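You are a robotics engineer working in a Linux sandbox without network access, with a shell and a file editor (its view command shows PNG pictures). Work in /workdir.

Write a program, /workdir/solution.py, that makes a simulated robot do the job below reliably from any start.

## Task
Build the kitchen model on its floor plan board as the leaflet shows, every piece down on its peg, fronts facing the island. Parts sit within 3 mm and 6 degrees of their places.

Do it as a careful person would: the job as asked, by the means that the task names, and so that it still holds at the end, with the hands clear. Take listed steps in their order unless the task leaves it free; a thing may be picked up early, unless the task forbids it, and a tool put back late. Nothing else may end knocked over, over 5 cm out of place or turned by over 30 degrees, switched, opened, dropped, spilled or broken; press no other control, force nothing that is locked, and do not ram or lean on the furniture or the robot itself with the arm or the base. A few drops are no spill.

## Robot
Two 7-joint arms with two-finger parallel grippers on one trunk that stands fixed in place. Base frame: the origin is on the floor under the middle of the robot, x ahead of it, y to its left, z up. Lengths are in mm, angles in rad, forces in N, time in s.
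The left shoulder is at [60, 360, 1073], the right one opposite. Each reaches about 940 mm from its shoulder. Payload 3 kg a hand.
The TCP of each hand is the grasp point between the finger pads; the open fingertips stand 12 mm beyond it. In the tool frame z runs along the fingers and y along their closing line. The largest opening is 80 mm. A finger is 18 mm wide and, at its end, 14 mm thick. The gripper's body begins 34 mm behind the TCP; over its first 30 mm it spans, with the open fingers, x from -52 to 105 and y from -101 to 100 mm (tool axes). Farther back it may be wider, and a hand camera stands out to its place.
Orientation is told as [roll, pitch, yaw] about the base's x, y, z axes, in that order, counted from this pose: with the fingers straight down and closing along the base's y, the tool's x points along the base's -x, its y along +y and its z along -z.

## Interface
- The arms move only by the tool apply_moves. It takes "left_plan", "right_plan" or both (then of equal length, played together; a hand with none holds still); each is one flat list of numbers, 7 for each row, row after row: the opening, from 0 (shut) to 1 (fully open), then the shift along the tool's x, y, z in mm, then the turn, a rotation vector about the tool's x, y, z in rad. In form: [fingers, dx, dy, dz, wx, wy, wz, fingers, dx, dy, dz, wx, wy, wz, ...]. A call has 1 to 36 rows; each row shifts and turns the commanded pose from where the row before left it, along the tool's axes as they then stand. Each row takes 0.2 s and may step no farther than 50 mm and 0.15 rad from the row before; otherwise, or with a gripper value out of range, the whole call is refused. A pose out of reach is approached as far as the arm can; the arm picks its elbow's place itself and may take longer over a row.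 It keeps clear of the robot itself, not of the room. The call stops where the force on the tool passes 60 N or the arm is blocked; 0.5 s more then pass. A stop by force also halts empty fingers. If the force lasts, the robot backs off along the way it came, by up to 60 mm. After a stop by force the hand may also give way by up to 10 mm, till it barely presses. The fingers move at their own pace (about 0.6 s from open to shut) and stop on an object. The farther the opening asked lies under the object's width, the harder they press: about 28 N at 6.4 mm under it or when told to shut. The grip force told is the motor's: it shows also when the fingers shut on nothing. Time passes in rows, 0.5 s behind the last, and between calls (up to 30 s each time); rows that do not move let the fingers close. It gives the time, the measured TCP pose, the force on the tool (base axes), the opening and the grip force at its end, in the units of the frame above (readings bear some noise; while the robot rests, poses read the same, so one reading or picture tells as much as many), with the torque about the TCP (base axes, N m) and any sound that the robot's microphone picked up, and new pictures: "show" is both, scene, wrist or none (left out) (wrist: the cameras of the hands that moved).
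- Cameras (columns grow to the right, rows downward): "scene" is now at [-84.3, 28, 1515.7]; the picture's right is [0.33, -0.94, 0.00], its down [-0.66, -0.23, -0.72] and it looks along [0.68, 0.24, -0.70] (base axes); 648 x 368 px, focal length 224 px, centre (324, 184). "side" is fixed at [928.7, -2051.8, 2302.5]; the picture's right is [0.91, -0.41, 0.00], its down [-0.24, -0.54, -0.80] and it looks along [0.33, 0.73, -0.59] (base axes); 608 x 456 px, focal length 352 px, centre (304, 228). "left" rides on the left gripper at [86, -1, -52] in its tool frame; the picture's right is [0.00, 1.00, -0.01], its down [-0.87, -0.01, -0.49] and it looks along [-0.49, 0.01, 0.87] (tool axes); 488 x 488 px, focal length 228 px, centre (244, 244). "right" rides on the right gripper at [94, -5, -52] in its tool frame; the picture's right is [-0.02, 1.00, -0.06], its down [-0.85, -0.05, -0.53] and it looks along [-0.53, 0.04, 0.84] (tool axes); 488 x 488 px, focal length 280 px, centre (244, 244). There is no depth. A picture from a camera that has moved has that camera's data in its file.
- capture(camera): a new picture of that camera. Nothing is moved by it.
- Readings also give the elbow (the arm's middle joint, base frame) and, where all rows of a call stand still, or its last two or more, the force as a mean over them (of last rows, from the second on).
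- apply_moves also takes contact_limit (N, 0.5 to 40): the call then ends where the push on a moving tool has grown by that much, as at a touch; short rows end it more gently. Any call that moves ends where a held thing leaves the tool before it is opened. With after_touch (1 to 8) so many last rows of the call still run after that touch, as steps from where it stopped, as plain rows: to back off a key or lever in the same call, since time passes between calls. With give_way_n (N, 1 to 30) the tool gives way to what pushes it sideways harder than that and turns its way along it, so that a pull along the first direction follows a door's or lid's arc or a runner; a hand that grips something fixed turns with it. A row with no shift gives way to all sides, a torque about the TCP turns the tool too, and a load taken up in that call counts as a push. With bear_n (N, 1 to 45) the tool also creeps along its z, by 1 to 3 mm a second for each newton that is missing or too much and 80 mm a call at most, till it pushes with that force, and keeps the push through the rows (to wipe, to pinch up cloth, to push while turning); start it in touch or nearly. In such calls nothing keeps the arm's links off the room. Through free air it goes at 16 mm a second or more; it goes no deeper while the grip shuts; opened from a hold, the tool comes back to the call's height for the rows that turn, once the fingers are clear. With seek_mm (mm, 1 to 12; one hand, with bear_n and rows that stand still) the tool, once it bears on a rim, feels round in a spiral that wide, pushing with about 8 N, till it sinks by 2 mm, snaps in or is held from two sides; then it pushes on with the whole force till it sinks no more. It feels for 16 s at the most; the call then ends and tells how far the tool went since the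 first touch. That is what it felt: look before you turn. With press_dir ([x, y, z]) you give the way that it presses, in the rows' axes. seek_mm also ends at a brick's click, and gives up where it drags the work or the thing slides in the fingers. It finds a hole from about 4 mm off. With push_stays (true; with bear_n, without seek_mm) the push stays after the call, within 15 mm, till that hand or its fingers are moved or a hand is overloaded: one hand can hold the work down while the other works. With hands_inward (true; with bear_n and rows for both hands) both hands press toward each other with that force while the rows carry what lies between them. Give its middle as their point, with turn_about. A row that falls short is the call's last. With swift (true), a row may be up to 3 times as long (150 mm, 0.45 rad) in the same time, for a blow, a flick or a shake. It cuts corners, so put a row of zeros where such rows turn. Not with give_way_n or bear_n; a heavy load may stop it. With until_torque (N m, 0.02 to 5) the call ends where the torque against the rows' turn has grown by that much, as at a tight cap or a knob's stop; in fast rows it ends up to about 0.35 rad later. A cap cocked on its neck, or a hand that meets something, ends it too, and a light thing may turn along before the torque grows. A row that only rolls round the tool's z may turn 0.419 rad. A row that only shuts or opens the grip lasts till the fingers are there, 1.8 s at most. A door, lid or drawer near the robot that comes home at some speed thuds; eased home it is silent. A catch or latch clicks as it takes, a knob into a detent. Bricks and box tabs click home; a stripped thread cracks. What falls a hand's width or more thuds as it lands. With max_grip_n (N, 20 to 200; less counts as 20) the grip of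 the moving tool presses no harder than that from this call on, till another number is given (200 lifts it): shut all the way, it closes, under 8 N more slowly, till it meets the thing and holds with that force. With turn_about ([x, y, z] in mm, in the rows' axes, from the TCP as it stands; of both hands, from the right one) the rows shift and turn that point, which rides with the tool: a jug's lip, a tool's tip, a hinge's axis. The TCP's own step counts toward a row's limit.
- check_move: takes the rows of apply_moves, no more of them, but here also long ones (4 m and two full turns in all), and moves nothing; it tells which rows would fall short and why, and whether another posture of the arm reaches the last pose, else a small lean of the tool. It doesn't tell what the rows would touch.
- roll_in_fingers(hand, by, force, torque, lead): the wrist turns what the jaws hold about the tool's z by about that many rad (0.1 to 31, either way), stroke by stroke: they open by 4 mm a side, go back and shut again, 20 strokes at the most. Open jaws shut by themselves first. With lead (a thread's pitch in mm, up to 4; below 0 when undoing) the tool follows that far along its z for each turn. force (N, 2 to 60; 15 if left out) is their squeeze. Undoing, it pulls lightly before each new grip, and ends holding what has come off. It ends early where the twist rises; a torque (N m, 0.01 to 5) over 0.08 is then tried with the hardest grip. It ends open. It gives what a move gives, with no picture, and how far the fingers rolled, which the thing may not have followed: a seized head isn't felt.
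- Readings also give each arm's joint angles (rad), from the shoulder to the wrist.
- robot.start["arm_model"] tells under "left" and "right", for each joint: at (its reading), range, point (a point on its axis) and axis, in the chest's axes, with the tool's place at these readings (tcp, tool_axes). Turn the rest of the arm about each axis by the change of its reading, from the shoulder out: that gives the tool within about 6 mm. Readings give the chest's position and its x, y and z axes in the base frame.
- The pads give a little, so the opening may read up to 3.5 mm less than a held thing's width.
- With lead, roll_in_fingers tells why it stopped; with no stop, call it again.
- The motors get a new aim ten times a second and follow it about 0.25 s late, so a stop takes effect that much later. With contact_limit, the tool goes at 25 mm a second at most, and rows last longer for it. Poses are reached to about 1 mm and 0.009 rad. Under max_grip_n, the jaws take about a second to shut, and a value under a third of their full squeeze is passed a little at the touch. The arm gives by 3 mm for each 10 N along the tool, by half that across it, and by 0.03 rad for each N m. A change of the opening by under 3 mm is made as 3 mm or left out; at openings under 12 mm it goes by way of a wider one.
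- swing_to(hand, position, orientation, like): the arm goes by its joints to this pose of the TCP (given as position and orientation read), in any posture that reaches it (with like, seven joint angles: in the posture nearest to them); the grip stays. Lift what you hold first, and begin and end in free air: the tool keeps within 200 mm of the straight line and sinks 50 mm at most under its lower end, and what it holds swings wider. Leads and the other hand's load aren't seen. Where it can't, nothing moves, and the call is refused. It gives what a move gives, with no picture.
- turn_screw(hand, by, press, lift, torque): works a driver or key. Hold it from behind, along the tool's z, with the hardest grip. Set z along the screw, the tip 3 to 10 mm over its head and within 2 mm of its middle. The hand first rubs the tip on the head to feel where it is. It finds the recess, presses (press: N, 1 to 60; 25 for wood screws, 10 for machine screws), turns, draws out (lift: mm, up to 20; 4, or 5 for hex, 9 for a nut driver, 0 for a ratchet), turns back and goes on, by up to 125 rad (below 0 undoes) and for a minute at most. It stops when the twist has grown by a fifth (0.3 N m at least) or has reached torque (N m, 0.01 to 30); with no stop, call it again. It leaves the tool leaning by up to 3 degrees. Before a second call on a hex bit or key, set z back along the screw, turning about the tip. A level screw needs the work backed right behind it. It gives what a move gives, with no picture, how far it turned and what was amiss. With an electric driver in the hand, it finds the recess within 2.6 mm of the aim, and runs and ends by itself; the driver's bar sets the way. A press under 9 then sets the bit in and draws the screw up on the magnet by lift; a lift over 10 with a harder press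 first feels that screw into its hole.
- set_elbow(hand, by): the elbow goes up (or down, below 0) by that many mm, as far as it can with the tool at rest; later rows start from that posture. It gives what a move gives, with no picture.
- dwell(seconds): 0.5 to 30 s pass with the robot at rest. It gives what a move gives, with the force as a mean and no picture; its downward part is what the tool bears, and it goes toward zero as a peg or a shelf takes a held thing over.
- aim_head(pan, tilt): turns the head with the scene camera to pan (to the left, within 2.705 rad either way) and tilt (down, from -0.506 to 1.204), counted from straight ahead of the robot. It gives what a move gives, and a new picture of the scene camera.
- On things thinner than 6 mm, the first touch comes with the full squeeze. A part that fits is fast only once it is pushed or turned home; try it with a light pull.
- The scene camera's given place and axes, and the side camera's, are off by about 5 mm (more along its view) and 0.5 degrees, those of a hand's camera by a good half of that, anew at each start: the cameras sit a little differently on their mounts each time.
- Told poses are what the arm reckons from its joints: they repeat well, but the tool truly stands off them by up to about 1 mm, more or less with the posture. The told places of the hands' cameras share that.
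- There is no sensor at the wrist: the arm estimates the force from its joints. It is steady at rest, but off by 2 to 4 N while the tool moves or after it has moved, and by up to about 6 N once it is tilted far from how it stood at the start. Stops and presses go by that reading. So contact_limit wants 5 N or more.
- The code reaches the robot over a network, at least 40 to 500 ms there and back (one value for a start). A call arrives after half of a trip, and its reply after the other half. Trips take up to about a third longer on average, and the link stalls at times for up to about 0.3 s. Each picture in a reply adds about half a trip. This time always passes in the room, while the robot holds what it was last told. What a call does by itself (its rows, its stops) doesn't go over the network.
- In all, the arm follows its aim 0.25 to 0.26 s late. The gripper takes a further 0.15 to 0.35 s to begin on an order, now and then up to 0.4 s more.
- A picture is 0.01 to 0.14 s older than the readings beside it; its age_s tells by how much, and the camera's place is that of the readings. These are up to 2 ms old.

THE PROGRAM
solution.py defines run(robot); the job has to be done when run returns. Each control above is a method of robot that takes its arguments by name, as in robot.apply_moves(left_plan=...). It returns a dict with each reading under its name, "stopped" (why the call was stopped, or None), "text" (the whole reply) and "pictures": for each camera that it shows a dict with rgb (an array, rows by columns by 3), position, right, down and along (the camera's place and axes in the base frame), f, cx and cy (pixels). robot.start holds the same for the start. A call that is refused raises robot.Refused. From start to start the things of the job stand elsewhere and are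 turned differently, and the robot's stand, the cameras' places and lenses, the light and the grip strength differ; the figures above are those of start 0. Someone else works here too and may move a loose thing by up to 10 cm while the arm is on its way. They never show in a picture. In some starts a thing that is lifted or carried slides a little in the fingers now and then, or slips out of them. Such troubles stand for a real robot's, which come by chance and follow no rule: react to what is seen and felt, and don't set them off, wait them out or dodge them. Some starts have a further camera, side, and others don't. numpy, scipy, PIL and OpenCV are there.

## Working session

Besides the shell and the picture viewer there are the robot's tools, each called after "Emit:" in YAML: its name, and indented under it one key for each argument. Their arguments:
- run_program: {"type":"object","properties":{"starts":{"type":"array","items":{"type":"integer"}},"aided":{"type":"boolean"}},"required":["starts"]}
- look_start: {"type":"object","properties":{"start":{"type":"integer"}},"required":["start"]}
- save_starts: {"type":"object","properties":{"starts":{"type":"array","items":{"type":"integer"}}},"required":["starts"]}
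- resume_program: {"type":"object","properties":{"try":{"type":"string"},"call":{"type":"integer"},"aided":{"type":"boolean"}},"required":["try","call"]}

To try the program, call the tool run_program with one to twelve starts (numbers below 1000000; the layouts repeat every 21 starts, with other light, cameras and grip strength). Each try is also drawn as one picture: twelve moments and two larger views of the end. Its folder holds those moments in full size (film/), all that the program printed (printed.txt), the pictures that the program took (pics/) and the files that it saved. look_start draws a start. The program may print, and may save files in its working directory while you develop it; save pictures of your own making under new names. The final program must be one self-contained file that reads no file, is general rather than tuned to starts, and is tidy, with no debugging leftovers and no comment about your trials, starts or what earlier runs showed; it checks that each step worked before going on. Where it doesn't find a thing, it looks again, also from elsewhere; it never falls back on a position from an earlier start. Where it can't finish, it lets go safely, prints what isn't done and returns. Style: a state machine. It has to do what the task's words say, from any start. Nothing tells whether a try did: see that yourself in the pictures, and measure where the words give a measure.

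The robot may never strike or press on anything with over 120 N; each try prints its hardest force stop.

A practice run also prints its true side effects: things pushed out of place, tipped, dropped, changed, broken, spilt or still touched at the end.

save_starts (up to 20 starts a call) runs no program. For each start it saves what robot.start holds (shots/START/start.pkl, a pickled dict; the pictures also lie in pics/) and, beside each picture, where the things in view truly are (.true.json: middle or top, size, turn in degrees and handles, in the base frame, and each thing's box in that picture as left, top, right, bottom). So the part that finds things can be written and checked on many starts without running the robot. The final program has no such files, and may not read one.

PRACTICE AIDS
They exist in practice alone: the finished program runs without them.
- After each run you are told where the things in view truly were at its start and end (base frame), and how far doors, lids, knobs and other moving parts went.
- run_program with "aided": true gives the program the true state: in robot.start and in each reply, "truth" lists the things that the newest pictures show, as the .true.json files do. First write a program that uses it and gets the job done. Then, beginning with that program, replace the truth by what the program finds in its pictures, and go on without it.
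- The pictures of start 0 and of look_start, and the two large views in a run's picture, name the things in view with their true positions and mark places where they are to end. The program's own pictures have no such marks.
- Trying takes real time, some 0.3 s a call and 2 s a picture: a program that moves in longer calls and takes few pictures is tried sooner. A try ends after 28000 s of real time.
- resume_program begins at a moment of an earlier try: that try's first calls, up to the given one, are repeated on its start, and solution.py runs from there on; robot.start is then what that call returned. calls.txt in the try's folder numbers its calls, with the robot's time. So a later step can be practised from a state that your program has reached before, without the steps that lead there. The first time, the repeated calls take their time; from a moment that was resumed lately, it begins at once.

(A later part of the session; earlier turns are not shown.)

```bash
cd /workdir/dev; cat src/70_job.py
```

```text
# ---------------------------------------------------------------- the job

OVERVIEWS = (   # rounds of places to look for the board from, for each arm: x, y, heading and lean
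    (((380, 330, 0, 0.15), (520, 330, -0.7, 0)), ((380, -100, 0, 0.15), (560, -120, 0.7, 0))),
    (((600, 250, 0, -0.3), (420, 300, -1.4, 0)), ((600, -100, 0, -0.3), (420, -150, 1.4, 0))))
OVERVIEW_HEIGHT = 1140.0
CALIBRATION_REACHES = (7, 6, 5, 5, 5, 4, 4, 3, 3, 2, 1.5, 1.5)
MOST_TROUBLES, MOST_MOVES, MOST_PRESSES, MOST_INSPECTIONS = 10, 80, 9, 3


class State(enum.Enum):
    OVERVIEW = enum.auto()      # find the table and the board
    CALIBRATE = enum.auto()     # measure the board and the hands' cameras
    SEARCH = enum.auto()        # look for what is missing or in doubt
    CHOOSE = enum.auto()        # plan the next move
    REACH = enum.auto()         # go above the piece and see that all is in place
    TIP_UP = enum.auto()        # stand a wall up that lies on its face
    GRASP = enum.auto()         # take the piece and lift it
    CARRY = enum.auto()         # bring it above its seat or a free place
    SEAT = enum.auto()          # lower it on its peg
    SET_DOWN = enum.auto()      # lower it on a free place
    RELEASE = enum.auto()       # let go and see how it stands
    RECOVER = enum.auto()       # free the hand after a trouble
    INSPECT = enum.auto()       # look the whole model over
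    FINISH = enum.auto()        # take the hands away and report


class Job:
    """The state machine. Each state is the method of its name, which gives the next state."""

    def __init__(self, robot):
        self.robot = robot
        self.arms = [Arm(robot, hand) for hand in HANDS]
        self.scene = self.lookout = self.planner = None
        self.move = None
        self.held = None        # the pose of the held piece in the tool frame
        self.leads = []         # places near which something has to be looked for
        self.unproven = set()   # pieces whose fronts haven't been seen
        self.shifted = set()    # pieces that have been set down elsewhere, so that they can be seen anew
        self.troubles = collections.Counter()
        self.moves = self.second_looks = self.inspections = 0
        self.approved = False

    def run(self):
        state = State.OVERVIEW
        while state:
            log(f"== {state.name} t={max(a.reply['t'] for a in self.arms)}")  #DEV
            if max(a.reply['t'] for a in self.arms) > CAP: state = State.FINISH  #DEV
            try:
                state = getattr(self, state.name.lower())()
            except (Trouble, self.robot.Refused) as trouble:
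                state = self.after(trouble, state)

    def after(self, trouble, state):
        """The state to go on with after a trouble."""
        print(f"{state.name.lower()}: {trouble}")
        log("TROUBLE", state.name, trouble)  #DEV
        step = self.scene and self.scene.next_piece()
        self.troubles[step] += 1
        if state is State.FINISH:
            return None
        return State.RECOVER if self.planner and self.troubles[step] < MOST_TROUBLES else State.FINISH

    def overview(self):
        shots = []
        for arm in self.arms:
            raised = shifted(arm.aim, (OVERVIEW_HEIGHT - arm.aim[2, 3]) * UP)
            arm.move([raised, pose((380, arm.side * 330, OVERVIEW_HEIGHT), FINGERS_DOWN)], opening=FULL_GAP)
        for places in OVERVIEWS:
            for arm, views in zip(self.arms, places):
                for x, y, heading, lean in views:
                    view = pose((x, y, OVERVIEW_HEIGHT), rot_z(heading) @ rot([0, lean, 0]) @ FINGERS_DOWN)
                    arm.follow(arm.sweep(arm.aim, view, 45))
                    shots.append(arm.shoot())
                    record(None, shots[-1])  #DEV
            merit, board, scale = find_board(shots)
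            log("overview", merit, six(board), scale)  #DEV
            if merit > 0.3:
                self.scene = Scene(find_table(shots, board), board, scale)
                self.lookout = Lookout(self.scene, self.arms)
                return State.CALIBRATE
        raise Trouble("the floor plan board isn't to be seen")

    def calibrate(self):
        scene, shots = self.scene, []
        for _ in range(2):
            shots += [shot for arm in self.arms[::-1] for shot in self.lookout.look_at_board(arm)]
            board, scale = fit_board(shots, scene.board, scene.scale, (8, 6, 4))
            if agreement(shots, BOARD.scaled(scale), board, slack=3)[0] < 0.4:
                _, board, scale = find_board(shots)
            board, scale = fit_board(shots, board, scale, CALIBRATION_REACHES, [arm.mount for arm in self.arms])
            log("calibrated", agreement(shots, BOARD.scaled(scale), board), six(board), scale, [a.mount for a in self.arms])  #DEV
            if agreement(shots, BOARD.scaled(scale), board, slack=2)[0] > 0.55:
                scene.measure(board, scale)
                self.planner = Planner(scene, self.arms)
                return State.SEARCH
        raise Trouble("the close pictures don't show the board")

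    def search(self):
        scene, lookout = self.scene, self.lookout
        places = self.leads + [scene.middle(name) for name in lookout.doubts if name in scene.poses]
        shots = lookout.look_over(places or None)
        if not places:
            scene.leaflet = find_leaflet(shots, scene.table)
        lookout.review(places, shots)
        self.leads, lookout.doubts, fallen = [], set(), bool(places)
        for rounds_left in (3, 2, 1, 0):
            found = lookout.find(shots, fallen)
            unsure = [name for name in found if name in ORDER and not lookout.certain(name, shots)]
            missing = [name for name in ORDER if name not in scene.poses]
            log("found", found, "unsure", unsure, "missing", missing)  #DEV
            if not (rounds_left and unsure + missing):
                break
            shots += lookout.look_around(unsure, 2 + len(unsure)) if unsure else []
            shots += lookout.look_over() if missing else []
            fallen |= bool(missing) and rounds_left < 3
            for family in FAMILIES:
                for name in set(family) & set(found) if set(family) & set(unsure + missing) else ():
                    scene.forget(name)
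        self.unproven -= set(found)
        self.unproven |= {name for name in found if name in unsure or not upright(scene.poses[name])}
        compare(scene, found)  #DEV
        return State.CHOOSE

    def choose(self):
        name = self.scene.next_piece()
        if self.lookout.doubts or self.leads:
            return State.SEARCH
        if name is None:
            return State.INSPECT
        if self.moves >= MOST_MOVES:
            return State.FINISH
        self.move = None
        if name not in self.scene.poses:
            raise Trouble(f"the {name} isn't to be seen")
        self.move = self.planner.next_move(name in self.unproven and name not in self.shifted)
        if not self.move:
            self.leads.append(self.scene.middle(name))
            raise Trouble(f"no hand can get the {name} to its peg")
        self.moves += 1
        return State.REACH

    def reach(self):
        arm = self.move.arm
        self.lookout.make_way_for(arm)
        arm.opening = self.move.opening
        arm.travel(self.planner.way_in(self.move))
        self.sight()
        if self.lookout.doubts:
            return State.SEARCH
        return State.GRASP if self.move.stroke is None else State.TIP_UP

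    def sight(self):
        """Looks at the piece to be taken, and corrects the move by what is seen."""
        scene, move, name = self.scene, self.move, self.move.name
        shot, before = self.lookout.shoot(move.arm), scene.poses[name]
        spread = [2, 2, 0, 0, 0, 0.05 * (turns_alike(name) < 3 or not upright(before))]
        scene.poses[name] = fit_pose([shot], scene.kit[name], before, scene.screens(name), spread, (8, 5, 3, 1.5))
        change = scene.poses[name] @ inv(before)
        move.entry, move.tool = change @ move.entry, change @ move.tool
        self.lookout.check(shot)
        log("sight", name, six(inv(before) @ scene.poses[name]), "tool", six(inv(move.entry) @ move.arm.tool)); compare(scene, [name])  #DEV

    def go_down(self, height):
        """Brings the hand to that height above the move's entry, and sees that the piece is still there."""
        scene, move, arm, name = self.scene, self.move, self.move.arm, self.move.name
        body = arm.body(move.opening)
        depth = scene.boxes(name).top() - body.at(move.entry).bottom()
        close = arm.within_reach(shifted(move.entry, (depth + 10) * UP))
        arm.travel(Journey(close, body, scene.things() + scene.top(), (move.entry, move.tool)), 30)
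        arm.move([shifted(move.entry, height * UP)], 5, contact_limit=8)
        self.sight()
        if name in self.lookout.doubts:
            raise Trouble(f"the {name} isn't at the fingers")
        arm.home_in(shifted(move.entry, height * UP), np.zeros(3), 1.0)

    def tip_up(self):
        arm, height = self.move.arm, 4.0
        self.go_down(height)
        entry = shifted(arm.aim, (self.move.entry[2, 3] - arm.tool[2, 3]) * UP)
        stroke = entry @ self.move.stroke
        for part in ([entry], stroke[:1], stroke[1:4], stroke[4:6], stroke[6:-1], stroke[-1:]): arm.move(part, 2, turn=0.05); log("stroke", six(inv(arm.aim) @ arm.tool), arm.force); self.lookout.shoot(arm)  #DEV
        if 0:  #DEV
            arm.move([entry, *stroke], 2, turn=0.05)
        self.planner.setbacks.append((arm.hand, self.move.tool, 1.5))
        self.withdraw(arm)
        self.lose("wall")
        return State.SEARCH

    def grasp(self):
        move, arm, name = self.move, self.move.arm, self.move.name
        self.go_down(0)
        start, end = arm.aim, arm.aim @ inv(move.entry) @ move.tool
        for share in (0.33, 0.67, 1.0) if apart(start, end)[0] > 0.5 else ():
            arm.move([between(start, end, share)], 5, opening=np.interp(share, (0, 1), (move.opening, move.width + 5)))
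        arm.move([], opening=0, rest=5)
        log("closed", arm.gap, move.width, arm.force)  #DEV
        if not -4 < arm.gap - move.width < 2:
            raise Trouble(f"the fingers haven't got the {name} squarely")
        self.held = pinched(inv(arm.tool) @ move.tool) @ inv(move.grip)
        self.second_looks = 0
        arm.move([self.planner.lift(move, self.held, arm.aim)], 8)
        return State.CARRY

    def holding(self):
        return self.held is not None and self.move.arm.gap > 2.5

    def check_hold(self):
        if self.move.arm.gap < self.move.width - 6:
            self.move.width = self.move.arm.gap
            self.unproven.add(self.move.name)
            raise Trouble(f"the {self.move.name} has slipped " + ("in" if self.holding() else "out of") + " the fingers")

    def goal(self):
        return self.planner.goal(self.move, self.held)

    def carry(self):
        move = self.move
        move.arm.travel(self.planner.way_over(move, self.held, True), 30)
        self.take_aim(True)
        if move.target is not None:
            return State.SET_DOWN
        move.arm.travel(self.planner.way_over(move, self.held, False), 10, contact_limit=9)
        return State.SEAT if self.take_aim() else State.CARRY

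    def take_aim(self, high=False):
        """Looks at the held piece and at its target. Tells whether to go on: a slide is measured from higher up."""
        scene, move, arm, name = self.scene, self.move, self.move.arm, self.move.name
        self.check_hold()
        scene.poses[name] = arm.tool @ self.held
        shot = self.lookout.shoot(arm)
        slid = fit_slide(shot, scene.kit[name], self.held, scene.screens(name))
        if slid is not None: log("slid", "HL"[not high], six(slid @ inv(self.held))[[0, 2, 4]].round(1))  #DEV
        if slid is not None and high:
            self.held = slid
            scene.poses[name] = arm.tool @ slid
        elif slid is not None and self.second_looks < 2:
            self.second_looks += 1
            return False
        if move.target is None:
            self.lookout.fit_base(name, shot)
        self.lookout.check(shot, name)
        compare(scene, [name, CARRIERS.get(name, "board")])  #DEV
        if self.lookout.doubts & {"board", CARRIERS.get(name)} and move.target is None:
            raise Trouble(f"the peg of the {name} isn't where it was")
        if move.target is None and not self.planner.has_room(move, self.goal()):
            raise Trouble(f"the {name} has slid too far in the fingers")
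        return True

    def press(self, goal, limit):
        """Lowers the held piece till it bears; gives its height above the goal."""
        arm = self.move.arm
        arm.follow([shifted(arm.aim, (goal[2, 3] - arm.tool[2, 3] - 3 - limit / 3) * UP)], 2, rest=0, contact_limit=limit)
        log("press", six(inv(goal) @ arm.tool), arm.force, arm.stopped)  #DEV
        self.check_hold()
        return arm.tool[2, 3] - goal[2, 3]

    def seat(self):
        arm, name, misses = self.move.arm, self.move.name, []
        peg = peg_height(name) * self.scene.scale
        for _ in range(MOST_PRESSES):
            goal, foot = self.goal(), self.held[:3, 3]
            hover = shifted(goal, next_offset(goal[:3, 1], misses) + (peg + 3) * UP)
            arm.move([arm.correction(hover)], 4, rest=0, contact_limit=9)
            arm.home_in(hover, foot, 0.6)
            tried = apply(arm.tool, foot) - apply(goal, foot)
            height = self.press(goal, 6)
            if 1.2 < height < peg + 1.5:
                height = self.press(goal, 16)
            log("tried", name, goal[:3, :3].T @ (tried * [1, 1, 0]), height)  #DEV
            if height < 2.8:
                return State.RELEASE
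            misses.append((tried, height < peg - 1))
            arm.move([shifted(arm.aim, max(peg + 4 - height, 3) * UP)], 4)
            if height > peg + 2.5 and len(misses) > 1:
                break
            if not self.take_aim():
                return State.CARRY
        raise Trouble(f"the {name} doesn't go down on its peg")

    def set_down(self):
        move, goal = self.move, self.goal()
        move.arm.follow([shifted(goal, (move.arm.aim - goal)[2, 3] * UP), shifted(goal, 6 * UP)], 6, rest=0, contact_limit=8)
        if self.press(goal, 6) > 3 and self.press(goal, 9) > self.planner.sag(move, self.held, goal) + 3:
            self.leads.append(move.target[:3, 3])
            raise Trouble(f"something is under the {move.name}")
        return State.RELEASE

    def release(self):
        scene, move, arm, name = self.scene, self.move, self.move.arm, self.move.name
        goal = self.goal() @ self.held
        scene.poses[name] = shifted(goal, ((arm.tool @ self.held)[:3, 3] - goal[:3, 3]) * [1, 1, 0])
        self.let_go(self.planner.opening(name, arm, arm.tool, move.width))
        shot = self.lookout.shoot(arm)
        spread = [1, 1, 0, 0, 0, 0.03 * (turns_alike(name) < 3)]
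        scene.poses[name] = fit_pose([shot], scene.kit[name], scene.poses[name], scene.screens(name), spread)
        self.lookout.confirmed.pop(name, None)
        self.lookout.check(shot)
        log("released", name, six(inv(goal) @ scene.poses[name])); compare(scene, [name])  #DEV
        if move.target is None:
            scene.poses[name] = scene.poses[name] @ inv(move.turn)
            scene.seated.append(name)
            if not scene.sits(name, scene.poses[name], 2.8):
                self.lookout.doubts.add(name)
        elif name in self.unproven:
            self.shifted.add(name)
            self.lose(name)
        self.withdraw(arm)
        return State.CHOOSE

    def let_go(self, opening):
        """Opens the fingers and lifts them off the piece."""
        arm, self.held = self.move.arm, None
        arm.follow([], opening=opening)
        top = self.scene.boxes(self.move.name).top()
        arm.move([shifted(arm.aim, max(10, top + 20 - arm.body(opening).at(arm.tool).bottom()) * UP)], 10)

    def withdraw(self, arm):
        """Lifts the hand above all that stands on the table."""
        rise = self.scene.rise_to_clear(arm.body(arm.opening).at(arm.tool))
        if rise > 0:
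            arm.move([arm.within_reach(shifted(arm.aim, rise * UP))], 30, rest=0)

    def lose(self, name):
        """Forgets a piece, so that it is looked for where it was last."""
        self.leads.append(self.scene.middle(name))
        self.scene.forget(name)

    def recover(self):
        move, scene = self.move, self.scene
        if move and self.held is not None:
            scene.poses[move.name] = move.arm.tool @ self.held
            if self.holding():
                self.planner.setbacks.append((move.arm.hand, self.goal(), 5.0))
                move.arm.follow([shifted(move.arm.aim, 15 * UP)], 8)
                move.target = self.planner.refuge(move, self.held)
                return State.CARRY
            self.held = None
            self.lose(move.name)
        elif move and move.name in scene.poses:
            self.planner.setbacks.append((move.arm.hand, move.tool, 5.0))
            self.leads.append(scene.middle(move.name))
            move.arm.follow([], opening=max(move.opening, move.arm.opening))
        self.move = None
        for arm in self.arms:
            self.withdraw(arm)
        return State.SEARCH

    def inspect(self):
        scene = self.scene
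        self.inspections += 1
        shots = self.lookout.look_around(ORDER, 7)
        self.lookout.review([scene.middle(name) for name in ORDER], shots)
        self.approved = scene.next_piece() is None
        compare(scene, ORDER)  #DEV
        if self.approved or self.inspections >= MOST_INSPECTIONS:
            return State.FINISH
        self.leads += [scene.seat(name)[:3, 3] for name in ORDER if name not in scene.poses]
        return State.CHOOSE

    def finish(self):
        undone = [name for name in ORDER if not self.scene or name not in self.scene.seated]
        print("Not on their pegs: " + ", ".join(undone) if undone else
              "The model is built." if self.approved else "The model is built, but not looked over.")
        if self.holding():
            arm = self.move.arm
            drop = self.planner.load(self.move, self.held).at(arm.tool).bottom() - self.scene.floor + 3
            arm.follow([shifted(arm.aim, -drop * UP)], 3, contact_limit=6)
            self.scene.poses[self.move.name] = arm.tool @ self.held
            self.let_go(self.move.width + FINGER_PLAY)
        for arm in self.arms if self.lookout else ():
            self.withdraw(arm)
            self.lookout.park(arm)


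def pinched(offset):
    """What is left of a piece's offset in the tool frame once the pads have squared it."""
    return pose(offset[:3, 3] * [1, 0, 1], rot(rotvec(offset[:3, :3]) * [0, 1, 0]))


def next_offset(closing, misses):
    """The level offset at which the peg most likely is; it is surest along the closing line.

    Each miss is an offset, and whether the piece sank as far as the peg's chamfer there.
    """
    grid = level_grid((-5, -5), (5.1, 5.1), 0.25, 0)
    along = grid @ unit(closing * [1, 1, 0])
    odds = np.exp(-0.5 * (np.sum(grid ** 2, 2) / 2.0 ** 2 + along ** 2 / 1.8 ** 2))
    for miss, chamfer in misses:
        distance = np.linalg.norm(grid[..., :2] - miss[:2], axis=2)
        odds *= ramp(distance, 0.8, 1.9) * (1 - 0.8 * ramp(distance, 2.4, 3.2) * chamfer)
    return grid.reshape(-1, 3)[ndimage.gaussian_filter(odds, 2.5).argmax()]


def run(robot):
    robot = spy(robot)  #DEV
    Job(robot).run()
    report()  #DEV
```

```bash
cd /workdir/dev; cat src/50_grips.py; for s in 5 8 13 14 20 21; do echo "#### $s"; grep -n -E "TIP_UP|stroke|TROUBLE" ../runs/014_start$s/log.txt | head -24 | cut -c1-170; done
```

```text
# ---------------------------------------------------------------- grips

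PAD = np.array([[x, z] for x in np.linspace(-8.5, 8.5, 18) for z in np.linspace(-5.5, 11.5, 18)])
FLIP = pose(R=rot_z(np.pi))
FINGER_PLAY = 7.0       # how much wider than a piece the fingers open at least


def grip_zones(name):
    """Pairs of opposite faces to hold a piece by: closing axis, span of the part between them, and a cost."""
    if name in CABINETS:
        half, height = CABINETS[name][0] / 2, CABINETS[name][1]
        return [(axis, (-half, half, -DEPTH / 2, DEPTH / 2, 0, height), 0) for axis in range(3)]
    if name in STOOLS:
        return [(0, (-10, 10, -12, 12, 24, 44), 0), (0, (-9.5, 9.5, -5, 5, 0, 6), 2), (2, (-7, 7, -7, 7, 0, 38), 1)]
    return {"wall": [(1, (-49, 49, -22, 8, 68, TALL), 0), (1, (-49, 49, -8, 8, 0, 64), 0.3),
                     (2, (-49, 49, -22, -8, 68, TALL), 1)],
            "island": [(1, (-38, 38, -22, 22, 0, 43), 0), (0, (27.5, 38, -11, 11, 36.5, 43), 1),
                       (2, (-38, 38, -22, 22, 0, 43), 1)],
            "slab": [(0, (-17.5, 17.5, 8.5, 20.5, 10.5, 15), 0.5), (1, (-9, 9, 8.5, 20.5, 10.5, 15), 1),
                     (1, (-9, 9, -28.5, 28.5, 1, 12), 0), (2, (-26, 26, -9, 6, 0, 10.5), 1)],
            "hob": [(axis, (-25, 25, -12, 12, 0, 9), 0) for axis in range(3)],
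            "bowl": [(0, (-9, 9, -11, 11, 1, 21), 0), (2, (-6, 6, -6, 6, 0, 15), 1)]}[name]


def turned_zones(name):
    """Each grip zone with its turn about the upright. At a pinch, a cabinet can be held across its corners."""
    zones = [(zone, np.eye(4)) for zone in grip_zones(name)]
    if name in CABINETS:
        width, height = CABINETS[name][:2]
        half = np.hypot(width, DEPTH) / 2
        zones += [((0, (-half, half, -9, 9, height - 24, height), 5), pose(R=rot_z(np.arctan2(side * DEPTH, width))))
                  for side in (-1, 1)]
    return zones


def zone_grips(axis, span):
    """Tool poses in the piece's frame that put the pads on a zone, and the share of the pad that bears."""
    plane = [i for i in range(3) if i != axis]
    low, high = span[plane].T
    spots = [[(a + b) / 2] + [end + way * inset for inset in (8, 20) if b - a > 2 * inset + 9
                              for end, way in ((a, 1), (b, -1))] for a, b in zip(low, high)]
    for angle, spot in itertools.product(np.radians(np.arange(0, 360, 15)), itertools.product(*spots)):
        along = np.zeros(3)
        along[plane] = np.cos(angle), np.sin(angle)
        R = np.array([np.cross(np.eye(3)[axis], along), np.eye(3)[axis], along]).T
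        sideways, ahead = R[plane, 0], R[plane, 2]
        beyond = 8.5 * np.abs(ahead) + 9 * np.abs(sideways) + 1 - np.where(ahead > 0, high - spot, spot - low)
        tcp = span.mean(1)
        tcp[plane] = spot - 3.5 * ahead - np.sign(ahead) * np.maximum(beyond, 0) * (
            np.abs(ahead) > np.where(high - low > (high - low).min(), 0.75, 0.45))
        pad = tcp[plane] + PAD @ [sideways, ahead]
        yield pose(tcp, R), np.all((pad > low) & (pad < high), 1).mean()


def hand_costs(arm, tools, gap, obstacles, floor):
    """How awkward each tool pose is for the arm; infinite where the hand has no room."""
    body, obstacles = arm.body(gap), obstacles + arm.other_arm.grown(10)
    hands = body.at_each(tools)
    gaps = hands.gaps(obstacles, 14.0).min(1, initial=14.0).reshape(-1, len(body))
    heights = (hands.centres[:, 2] - hands.extents()[:, 2] - floor).reshape(-1, len(body))
    fingers, rest = gaps[:, :4].min(1), np.minimum(gaps, heights)[:, 4:].min(1)
    rest = np.minimum(rest, arm.wrist_boxes(tools).gaps(obstacles, 14.0).min(1, initial=14.0))
    span = arm.span(tools)
    costs = (2.0 * np.arccos(np.clip(-tools[:, 2, 2], -1, 1)) + np.maximum(0, 8 - fingers) / 5 + (14 - rest) / 8
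             + 0.12 * arm.twist(tools) ** 2 + np.maximum(0, 20 - np.minimum(span - SPAN[0], SPAN[1] - span)) / 20)
    return np.where((fingers > 0.8) & (rest > 3.5) & (heights.min(1) > 0.5) & arm.reaches(tools), costs, np.inf)


class Grips:
    """The ways to hold one piece."""

    def __init__(self, name, shape, scale):
        self.shape = shape
        turns = turns_alike(name)
        self.alike = np.array([pose(R=rot_z(2 * np.pi * i / turns)) for i in range(turns)])
        rows = []
        for (axis, span, cost), turn in turned_zones(name):
            span = np.reshape(span, (3, 2)) * scale
            width = np.ptp(span[axis])
            if width < FULL_GAP - 12:
                poses, bearing = map(np.array, zip(*zone_grips(axis, span)))
                rows += [(turn @ T @ flip, width, cost + 1.5 * (1 - share / bearing.max())) for flip in (np.eye(4), FLIP)
                         for T, share in zip(poses, bearing) if share > 0.25 * bearing.max()]
        self.poses, self.widths, self.costs = map(np.array, zip(*rows))
        self.fitting = {}

    def fit(self, arm, down):
        """Which grips leave the hand clear of the piece itself, also as it leaves it against the way down."""
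        key = arm.hand, *np.round(down * 2)
        if key not in self.fitting:
            boxes = Boxes.union(self.shape.boxes.at(pose(depth * unit(key[1:]))) for depth in (0, 20, 45))
            fits = np.zeros(len(self.poses), bool)
            for width in set(self.widths):
                pick, body = self.widths == width, arm.body(width + 6)
                gaps = body.at_each(self.poses[pick]).gaps(boxes, 4.0).min(1).reshape(-1, len(body))
                fits[pick] = (gaps[:, :4].min(1) > 0.3) & (gaps[:, 4:].min(1) > 3)
            self.fitting[key] = fits
        return self.fitting[key]

    def rate(self, arm, places, obstacles, floor, among=True):
        """The cost of each grip (infinite where the arm can't) and its tool pose, for the piece at each place.

        The places differ only by a turn about the upright.
        """
        tools = np.asarray(places)[:, None, None] @ (self.alike[:, None] @ self.poses)
        usable = self.fit(arm, -places[0][2, :3]) & among & (tools[..., 2, 2] < -0.45) & (np.abs(tools[..., 2, 1]) < 0.72)
        usable[usable] = arm.reaches(tools[usable]) & arm.reaches(shifted(tools[usable], 50 * UP))
        costs = np.full(usable.shape, np.inf)
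        middle = apply(places[0], self.shape.middle)
        for width in set(self.widths[usable.any((0, 1))]):
            pick = usable & (self.widths == width)
            chosen = tools[pick]
            lever = np.sum(np.cross(middle - chosen[:, :3, 3], UP) * chosen[:, :3, 1], 1)
            blind = obstacles.hide(middle + 5 * UP, (chosen @ arm.lens)[:, :3, 3])
            costs[pick] = hand_costs(arm, chosen, width + FINGER_PLAY, obstacles, floor) + np.abs(lever) / 15 + 1.5 * blind
        best = np.arange(len(places))[:, None], costs.argmin(1), np.arange(len(self.poses))
        return costs[best] + self.costs, tools[best]

    def rate_tilted(self, arm, T, tilt, obstacles, floor):
        """The same for a hand that leans sideways and tips the piece towards itself: costs, first and last poses.

        At the first pose the hand has its upper finger just behind the piece's far edge.
        """
        square = T @ self.poses
        costs, entries, tools = np.full(len(square), np.inf), square.copy(), square.copy()
        usable = self.fit(arm, -T[2, :3]) & (square[:, 2, 2] < -0.6) & (np.abs(square[:, 2, 1]) < 0.1)
        for i in np.flatnonzero(usable):
            turned = nudged(T, np.concatenate([np.zeros(3), tilt * np.cross(square[i, :3, 1], UP)]))
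            tools[i] = shifted(turned, (self.lowest(T) - self.lowest(turned)) * UP) @ self.poses[i]
            last = hand_costs(arm, tools[i:i + 1], self.widths[i] + FINGER_PLAY, obstacles, floor)[0]
            edge = self.far_edge(T, tools[i])
            behind = apply(inv(self.poses[i]) @ inv(T) @ tools[i], edge)
            kept, narrow = behind[2], min(self.widths[i] + 8 + 26 * abs(tilt), FULL_GAP)
            for gap, depth in ((FULL_GAP, kept), (narrow, 2)) if np.isfinite(last) else ():
                behind[1:] = np.sign(edge[1]) * (gap / 2 - 4), depth
                entry = tools[i] @ pose(edge - behind)
                cost = max(last, hand_costs(arm, entry[None], gap, obstacles, floor)[0]) + abs(depth - kept) / 20
                if cost < costs[i] and arm.body(gap).at(entry).gap(self.shape.boxes.at(T), 5) > 2.5:
                    costs[i], entries[i] = cost, entry
        return costs + self.costs + 1 + 5 * abs(tilt), entries, tools

    def far_edge(self, T, tool):
        """The point of the piece that lies farthest towards the upper finger, in the tool frame."""
        return max(apply(inv(tool) @ T, self.shape.hull), key=lambda point: point[1] * tool[2, 1])

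    def lowest(self, T):
        return apply(T, self.shape.hull)[:, 2].min()


# ---------------------------------------------------------------- a wall on its face
# It is wider than the hand opens. A fingertip presses on an edge of its back and rolls it up over its cupboards;
# it falls against the hand, which then backs off and lets it down on its side or head.

TIP_EDGES = (   # a point of the edge that it rolls over, the way out from there, and a cost
    *(((49 * side, -22, 86), (side, 0, 0), 0) for side in (-1, 1)),
    *(((x, -22, TALL), (0, 0, 1), 1 + (x / 30) ** 2) for x in (0, -26, 26, -40, 40)))
TIP_HANDS = ((FULL_GAP, 0.2), (FULL_GAP, 0.1), (50.0, 0.1), (0.0, 0.45))    # opening, and lean away from the wall
TIP_ANGLES = np.radians([0, 9, 18, 26, 36, 46, 56, 66, 78, 90])
TIP_BITE = 6.5      # how far the fingertip reaches over the edge
SHOVE = 28.0        # how far the wall is pushed along first, where there is no room for that


def face_down(T):
    return T[2, 1] > 0.85


def fingers_down(heading):
    """The upright orientation of a hand whose camera stands out that way."""
    return np.column_stack([heading, np.cross(heading, UP), -UP])


class Tumble:
    """The poses of the wall from how it lies to how it stands, once it has rolled over an edge."""

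    def __init__(self, shape, T, pivot, out, floor):
        self.shape, self.edge, self.out = shape, pivot + [0, shape.size[1], 0], out
        self.outward = unit(T[:3, :3] @ out * [1, 1, 0])
        self.axis, slope = np.cross(UP, self.outward), np.cross(T[:3, 1], UP)
        self.angles = np.append(-slope @ self.axis, np.maximum(TIP_ANGLES, -slope @ self.axis))
        self.poses, hinge = [T], apply(T, pivot)
        for angle in self.angles[1:]:
            sunk = ramp(angle - self.angles[0], -0.03, 0.18) * (hinge[2] - floor)
            self.poses.append(pose(hinge - sunk * UP, rot(angle * self.axis) @ rot(slope) @ T[:3, :3]) @ pose(-pivot))
        self.room = shape.boxes.at(self.poses[-1])

    def tools(self, body, gap, most_lean, finger, facing, roll):
        """The poses in which one finger of a hand touches the wall, then where it has backed off; None if it jams."""
        level = fingers_down(facing * self.outward) @ rot([finger * roll, 0, 0])
        tools = []
        for T, angle in zip(self.poses[:-1], self.angles):
            lean = min(max(angle, 0) + 0.14, most_lean)
            bite = TIP_BITE * (angle > lean)
            fingertip = np.array([facing * (TIP_BITE - bite - 9), finger * (gap / 2 + 7 + 7 * (roll > 0)), 12])
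            tools.append(pose(apply(T, self.edge - bite * self.out), rot(lean * self.axis) @ level) @ pose(-fingertip))
        swept = self.shape.boxes.at_each(np.array([inv(tool) @ T for tool, T in zip(tools, self.poses)]))
        if body[4:6].gap(swept, 5) < -1.5 or body[6:].gap(swept, 5) < 3:
            return None
        retreats = (shifted(tools[-1], way * self.outward) for way in itertools.count(8, 2))
        return np.array([*tools, next(tool for tool in retreats if body.at(tool).gap(self.room) > 1)])

    def pressed(self, tools):
        """The stroke that keeps the finger bearing on the wall."""
        return [shifted(tool, -4 * np.cos(angle) * UP - 4.4 * angle * self.outward)
                for tool, angle in zip(tools[1:-1], self.angles[1:])] + [tools[-1]]
#### 5
456:== TIP_UP t=621.2
460:stroke [ 1.24 -0.29  0.23  0.08 -0.06 -0.27] [-0.2 -0.1  0.3]
462:stroke [ 0.95  0.2  -1.38 -0.28 -0.29 -0.33] [ 0.7 -0.4  4.1]
465:stroke [-0.2  -0.13 -2.44 -0.63 -0.06  0.01] [ 0.3 -0.4  4. ]
468:stroke [ 1.8   0.16 -0.64 -0.33  0.23 -0.21] [-1.5  0.4  1. ]
471:stroke [ 1.75 -0.53  0.51 -0.16  0.23 -0.21] [-1.6  0.1  0.9]
474:stroke [ 1.42 -0.54  0.2  -0.16  0.23 -0.21] [-0.2  0.5  0.6]
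507:== TIP_UP t=686.9
511:stroke [ 2.29 -0.2  -0.09 -0.04 -0.11 -0.25] [ 0.   0.6 -0.6]
513:stroke [ 0.97  0.56 -1.76 -0.2  -0.34 -0.2 ] [-0.1 -0.7  2.5]
516:stroke [-0.65  0.55 -3.14 -0.4  -0.4   0.03] [-0.5 -0.5  5. ]
519:stroke [-0.54  0.35 -5.24 -0.74 -0.52  0.03] [-2.8 -1.1  9.3]
522:stroke [ 2.31  0.19 -0.18  0.13 -0.   -0.2 ] [-0.4 -0.6  0.2]
525:stroke [ 1.75  0.15  0.7   0.13 -0.11 -0.2 ] [-0.1 -0.7  0. ]
557:== TIP_UP t=743.5
561:stroke [ 1.88  0.82  0.39  0.18 -0.23 -0.32] [-0.1 -0.4  0. ]
563:stroke [ 1.    0.46 -1.12 -0.03 -0.29 -0.21] [-0.4 -1.   3.3]
566:stroke [ 0.48  0.86 -2.42 -0.29 -0.17 -0.05] [-0.6 -0.8  4.5]
569:stroke [ 2.29  0.82  0.66  0.08  0.17 -0.16] [-0.2 -0.4  1. ]
572:stroke [ 2.6   0.59  0.32  0.08  0.17 -0.16] [-1.5 -1.1  0.1]
574:stroke [ 1.65  0.47  0.78  0.08  0.17 -0.16] [-1.  -0.7 -0.1]
607:== TIP_UP t=800.1
611:stroke [-1.92 -1.94  1.26  0.08  0.02 -0.15] [-1.3  0.1  1. ]
613:stroke [ 0.51 -1.55 -2.59  0.45  0.28  0.11] [ 0.1 -1.2  5.9]
#### 8
253:TROUBLE CARRY the drawers has slid too far in the fingers
438:== TIP_UP t=576.2
442:stroke [ 2.65  0.37  1.27 -0.04 -0.17 -0.57] [ 0.3  0.  -0.2]
444:stroke [ 4.01  0.89 -1.36 -0.48 -0.05 -0.68] [-1.1  0.2  5.6]
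447:stroke [ 4.08  1.48 -1.78 -0.67  0.29 -0.67] [0.1 3.4 6. ]
450:stroke [ 2.68  2.18 -3.63 -0.88  0.18 -0.45] [-0.2  0.   7.4]
453:stroke [ 3.46  0.14  1.14 -0.03  0.11 -0.39] [1.  0.2 1. ]
456:stroke [ 3.73  0.53  2.2  -0.03  0.11 -0.39] [-0.6  0.6  3. ]
488:== TIP_UP t=631.3
492:stroke [ 4.28 -0.6   1.45  0.05 -0.23 -0.36] [-0.8  1.1  0. ]
494:stroke [ 4.89  1.02 -1.43 -0.45 -0.11 -0.47] [-0.9  1.9  4.7]
497:stroke [ 4.79  1.49 -1.8  -0.84  0.23 -0.35] [-0.6  1.1  7.1]
500:stroke [ 3.84 -0.37  1.59 -0.24  0.12 -0.24] [-0.5  1.6  1. ]
503:stroke [ 4.05 -0.14  2.03 -0.2   0.11 -0.13] [-0.4  0.4  0.3]
506:stroke [ 4.34 -0.33  1.88 -0.2   0.11 -0.13] [-1.1 -0.1  1.4]
539:== TIP_UP t=690.2
543:stroke [ 3.86 -0.74  2.45 -0.09  0.12 -0.61] [0.9 0.7 1.6]
545:stroke [ 5.1  -0.43 -0.89 -0.47  0.23 -0.73] [-0.7  3.4  3.8]
548:stroke [ 4.97  0.19 -0.79 -0.45  0.12 -0.61] [-0.1  1.8  6.5]
551:stroke [ 3.97 -0.59  2.93  0.2  -0.12 -0.44] [-0.1  0.9  0.6]
554:stroke [ 4.38 -0.69  2.3   0.2  -0.12 -0.44] [-0.1  0.8  1. ]
556:stroke [ 4.48 -0.4   3.09  0.2  -0.12 -0.44] [-0.9  1.8 -1.5]
588:== TIP_UP t=755.7
592:stroke [ 3.4  -0.85  2.33 -0.02 -0.06 -0.64] [-0.2 -0.2  0.7]
#### 13
537:== TIP_UP t=642.5
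541:stroke [-0.3   0.49 -0.29 -0.03  0.11  0.14] [-0.1 -0.5  0.7]
544:stroke [-0.39  0.36 -1.06  0.09  0.11  0.14] [-0.3 -1.1  1.1]
547:stroke [-0.57  0.07 -3.15  0.35  0.12  0.25] [-2.6  0.3  5.2]
550:stroke [ 0.12  0.15 -0.15  0.09  0.11  0.14] [-0.5  0.2  2.5]
553:stroke [-0.02 -0.06  0.46 -0.03  0.11  0.14] [-1.1 -0.5 -0.3]
556:stroke [-0.3  -0.51  0.23 -0.03  0.11  0.14] [ 0.  -0.3 -1.4]
592:== TIP_UP t=697.1
596:stroke [-0.19  0.28 -0.11  0.01 -0.03  0.07] [ 0.2 -1.8 -0.5]
599:stroke [ 0.06  0.57 -1.91 -0.15  0.08  0.13] [ 0.3 -3.3  2.8]
602:stroke [-0.24  0.54 -4.11 -0.33  0.17  0.35] [-1.8 -2.1  5.6]
605:stroke [-0.59 -0.3   0.47  0.28  0.06  0.24] [-0.2 -1.7 -1.6]
608:stroke [-0.56 -0.15  0.19  0.28  0.06  0.24] [-0.3 -1.1 -1.6]
610:stroke [-1.12  0.34  0.44  0.28  0.06  0.24] [-0.5 -0.6 -1.9]
643:== TIP_UP t=746.2
647:stroke [ 1.26  0.48  0.77 -0.26  0.11 -0.39] [ 0.5 -0.2  0.5]
650:stroke [ 1.26 -0.1  -0.59 -0.17  0.11 -0.28] [-0.1 -2.   1.2]
653:stroke [ 1.34  0.26 -2.23  0.46  0.06 -0.  ] [-2.1 -1.3  5.2]
656:stroke [ 0.89  0.32 -0.16  0.21  0.11 -0.17] [-0.4 -0.7  1.6]
659:stroke [ 1.36  0.02  0.49 -0.02  0.11 -0.17] [-1.8 -0.9 -1. ]
662:stroke [ 1.43  0.44  0.75 -0.02  0.11 -0.17] [-0.9 -0.2 -1.4]
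697:== TIP_UP t=799.2
701:stroke [-0.16  0.02  0.21 -0.09 -0.29  0.13] [-0.6 -0.7 -0.4]
704:stroke [-0.19  0.01 -1.53 -0.14 -0.29  0.25] [-1.8 -2.   3.6]
#### 14
406:== TIP_UP t=519.9
410:stroke [2.94 3.59 0.89 0.02 0.35 0.38] [ 0.5 -2.1  1.1]
412:stroke [ 3.43  5.   -1.6   0.42  0.35  0.38] [-1.7 -3.4  5.5]
414:stroke [ 4.48  4.91 -1.26  0.24  0.38  0.6 ] [ 1.4 -2.2  4.4]
417:stroke [ 2.52  3.73  1.46 -0.11  0.11  0.3 ] [-0.7 -1.6 -0.7]
420:stroke [ 3.03  3.33  1.59 -0.23  0.11  0.3 ] [ 0.5 -1.7  0.4]
423:stroke [ 3.81  2.65  1.31 -0.23  0.11  0.3 ] [ 0.4 -1.8  0.4]
457:== TIP_UP t=577.4
461:stroke [3.62 2.75 0.82 0.16 0.38 0.2 ] [-0.8 -1.6  0.4]
463:stroke [ 4.26  3.59 -1.1   0.67  0.49  0.23] [-2.7 -1.7  5.8]
466:stroke [ 5.56  3.34 -1.67  0.37  0.28  0.51] [ 1.6 -2.   5. ]
469:stroke [3.96 2.65 1.53 0.26 0.3  0.23] [-0.3 -1.7 -0.1]
472:stroke [3.67 2.54 0.91 0.03 0.25 0.21] [ 1.3 -1.  -0.1]
475:stroke [4.18 1.36 1.32 0.03 0.3  0.23] [-0.7 -3.   0.1]
509:== TIP_UP t=635.7
513:stroke [ 4.28  2.41 -0.49  0.08  0.16  0.29] [ 0.6 -0.7  1.3]
515:stroke [ 4.77  4.4  -2.49  0.48  0.27  0.32] [-2.1 -3.2  7.7]
517:stroke [ 5.89  4.57 -2.43  0.49  0.66  0.6 ] [ 1.5 -3.3  6.1]
520:stroke [4.58 3.33 0.68 0.18 0.32 0.33] [-1.   0.   0.2]
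523:stroke [4.73 2.48 0.27 0.07 0.32 0.33] [ 0.5 -2.4  0.5]
526:stroke [5.23 1.95 0.65 0.07 0.32 0.33] [ 0.1 -2.2 -0.5]
560:== TIP_UP t=698.9
564:stroke [ 4.96  1.29 -1.59 -0.31  0.32  0.11] [0.7 1.1 1.4]
566:stroke [ 5.74  1.25 -3.97 -0.84  0.44  0.14] [-0.8  0.2  6.3]
#### 20
445:== TIP_UP t=624.3
449:stroke [ 1.15 -1.69  0.91  0.43 -0.06 -0.34] [1.2 0.7 1.7]
451:stroke [ 0.57 -1.74 -2.76  0.7  -0.06 -0.17] [ 0.5 -0.5  7.2]
453:stroke [ 1.16 -1.66 -1.67  0.59  0.06 -0.17] [-0.4  0.5  5.9]
456:stroke [ 0.45 -1.7  -1.98  0.61 -0.06 -0.34] [2.4 0.8 7.6]
459:stroke [ 1.17 -1.12  0.92  0.21  0.06 -0.39] [2.2 0.2 1.3]
462:stroke [ 1.18 -1.08  2.23  0.21  0.06 -0.39] [2.4 1.3 0. ]
497:== TIP_UP t=694.4
501:stroke [ 1.82 -1.45  1.39  0.14  0.22 -0.57] [1.3 1.  1.3]
503:stroke [ 1.87 -0.93 -0.97  0.57  0.03  0.04] [1.9 1.6 5.4]
505:stroke [ 1.76 -0.85 -0.87  0.45 -0.16  0.03] [0.4 0.5 4.9]
508:stroke [ 1.88 -0.8  -1.31  0.47 -0.26 -0.1 ] [1.4 3.  6.7]
511:stroke [ 1.68 -0.94  2.11  0.3   0.02 -0.06] [0.7 0.2 0.9]
514:stroke [ 2.31 -1.04  2.47  0.3   0.02 -0.06] [1.2 2.4 0.1]
549:== TIP_UP t=760.0
553:stroke [ 2.64 -0.14  1.89  0.49  0.33 -0.12] [1.2 1.1 2.3]
555:stroke [ 2.16  0.74 -1.04  0.47  0.3  -0.01] [-0.3  0.   7.6]
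557:stroke [ 2.22  0.68 -0.83  0.56 -0.05  0.08] [-0.2  1.2  6.8]
560:stroke [ 1.56  0.97 -1.13  0.71 -0.23 -0.15] [2.7 3.6 6.6]
563:stroke [ 2.85 -0.24  1.97  0.19 -0.01 -0.09] [0.4 1.4 2.2]
566:stroke [ 2.98 -0.28  2.92  0.19 -0.01 -0.09] [0.6 1.6 1. ]
627:== TIP_UP t=857.3
631:stroke [ 1.66  0.04  1.59  0.35  0.34 -0.04] [2.7 0.6 2.6]
634:stroke [ 1.77 -0.46  0.58  0.35  0.34 -0.04] [ 3.1 -0.3  6.3]
#### 21
228:== TIP_UP t=322.9
232:stroke [ 0.5  -0.09  0.08  0.23  0.    0.04] [ 0.9 -1.1  0.7]
234:stroke [-0.42  0.19 -0.42  0.11  0.    0.04] [0.6 0.1 1.6]
237:stroke [-0.45 -0.03 -0.22  0.23  0.    0.04] [0.3 0.1 1.6]
239:stroke [-0.45 -0.03 -0.22  0.23  0.    0.04] [ 0.2 -0.1  1.6]
241:stroke [-0.45 -0.03 -0.32  0.23  0.    0.04] [0.1 0.  1.5]
243:stroke [-0.45 -0.03 -0.22  0.23  0.    0.04] [ 0.2 -0.1  1.5]
276:== TIP_UP t=372.0
280:stroke [-0.77 -0.71 -0.94 -0.16 -0.13 -0.09] [ 1.5 -0.4  2.7]
282:stroke [-0.64 -0.45 -1.3  -0.22 -0.23 -0.02] [ 2.4 -1.7  2.7]
285:stroke [-0.09 -0.76 -0.74 -0.16 -0.13 -0.09] [ 0.7 -2.2  3.1]
288:stroke [ 0.11 -0.84 -0.02 -0.05 -0.13 -0.09] [ 1.2  0.3 -0.2]
291:stroke [ 0.18 -1.1  -1.18 -0.05 -0.13 -0.09] [ 0.9 -0.5  2.8]
293:stroke [-0.14 -0.22  0.34 -0.05 -0.13 -0.09] [ 0.9 -0.3  1.3]
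359:== TIP_UP t=459.2
363:stroke [-0.28  0.47 -0.13  0.13 -0.02 -0.14] [ 1.7 -0.9  0.8]
365:stroke [ 0.52  0.12 -0.44  0.07 -0.02 -0.14] [ 1.7 -2.3  2.7]
368:stroke [-0.71  0.03 -1.26 -0.17 -0.06 -0.02] [ 2.2 -2.6  5.4]
371:stroke [ 0.1   0.39  0.38  0.24  0.04 -0.15] [ 0.4 -0.7  1.5]
374:stroke [-0.16 -0.11 -0.27  0.13 -0.07 -0.14] [1.1 0.3 1.8]
376:stroke [ 0.42  0.81  0.62  0.13 -0.07 -0.14] [ 0.7 -0.9  1.2]
549:TROUBLE GRASP the sink isn't at the fingers
680:== TIP_UP t=811.6
684:stroke [-0.91 -0.13  0.43 -0.    0.11  0.11] [-0.1 -0.4  1.4]
```

```bash
cd /workdir/dev; cat mos.py; sed -n 445,480p ../runs/014_start5/log.txt | cut -c1-220; for s in 5 8 13 14 20 21; do echo $s $(grep -c "== TIP_UP" ../runs/014_start$s/log.txt); done; ls ../runs/014_start5 ../runs/014_start5/film
```

```text
import sys,numpy as np
from PIL import Image
def mos(files,out,cols=2,scale=2,rot=0):
    ims=[Image.open(f).convert('RGB') if isinstance(f,str) else Image.fromarray(f) for f in files]
    ims=[i.rotate(rot).resize((int(i.width*scale),int(i.height*scale)),Image.LANCZOS) for i in ims]
    W=max(i.width for i in ims);H=max(i.height for i in ims)
    rows=(len(ims)+cols-1)//cols
    M=Image.new('RGB',(W*cols,H*rows))
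    for k,i in enumerate(ims): M.paste(i,((k%cols)*W,(k//cols)*H))
    M.save(out)
if __name__=='__main__':
    mos(sys.argv[5:],sys.argv[1],int(sys.argv[2]),float(sys.argv[3]),int(sys.argv[4]))
[] []
  refit oven 6 0.994 1.031 [-0.15  0.24 -0.87  0.13  0.13  0.15]
  certain? oven [690.93  20.89 732.6    0.     0.    59.68] 0.993 0.93 1.0
found ['oven'] unsure [] missing []
  ERR oven [-0.1 -0.1  0.9] yaw -0.3 tilt 0.0 0
== CHOOSE t=613.3
tipping 2.156 ('left', array([ 27., -23., 113.]), 80.0, 0.2, 1, 1, 0, False, 614) ()
== REACH t=613.3
  pic 359 left
sight wall [ 0.42 -0.01  0.14  0.    0.01  0.  ] tool [ -12.63    0.45 -102.49    0.08   -0.06   -0.27]
  ERR wall [-0.3 -0.  -0.1] yaw 0.1 tilt 86.3 86
== TIP_UP t=621.2
  pic 363 left
sight wall [ 0.03 -0.05  0.82 -0.   -0.04 -0.  ] tool [-0.33 -0.17 -3.64  0.07 -0.06 -0.31]
  ERR wall [-1.   0.3 -0.1] yaw 0.1 tilt 86.3 86
stroke [ 1.24 -0.29  0.23  0.08 -0.06 -0.27] [-0.2 -0.1  0.3]
  pic 365 left
stroke [ 0.95  0.2  -1.38 -0.28 -0.29 -0.33] [ 0.7 -0.4  4.1]
  TRUE moved wall [846.0, 544.0, 747.0] -> [846.0, 545.0, 748.0] -111.0 -> -111.0 tilt 90
  pic 367 left
stroke [-0.2  -0.13 -2.44 -0.63 -0.06  0.01] [ 0.3 -0.4  4. ]
  TRUE moved wall [846.0, 545.0, 748.0] -> [837.0, 547.0, 762.0] -111.0 -> -111.0 tilt 105
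  pic 369 left
stroke [ 1.8   0.16 -0.64 -0.33  0.23 -0.21] [-1.5  0.4  1. ]
  TRUE moved wall [837.0, 547.0, 762.0] -> [821.0, 556.0, 783.0] -111.0 -> -109.0 tilt 136
  pic 371 left
stroke [ 1.75 -0.53  0.51 -0.16  0.23 -0.21] [-1.6  0.1  0.9]
  TRUE moved wall [821.0, 556.0, 783.0] -> [864.0, 540.0, 747.0] -109.0 -> -108.0 tilt 86
  pic 373 left
stroke [ 1.42 -0.54  0.2  -0.16  0.23 -0.21] [-0.2  0.5  0.6]
  pic 375 left
== SEARCH t=643.6
  pic 379 left
  pic 382 left
  pic 385 left
  pic 388 left
5 4
8 4
13 13
14 8
20 28
21 11
../runs/014_start5:
calls.txt
film
film.png
log.txt
pics
printed.txt
shots.pkl
solution.py

../runs/014_start5/film:
00_0s.png
01_36s.png
02_79s.png
03_119s.png
04_166s.png
05_267s.png
06_336s.png
07_472s.png
08_658s.png
09_813s.png
10_953s.png
11_1089s.png
```

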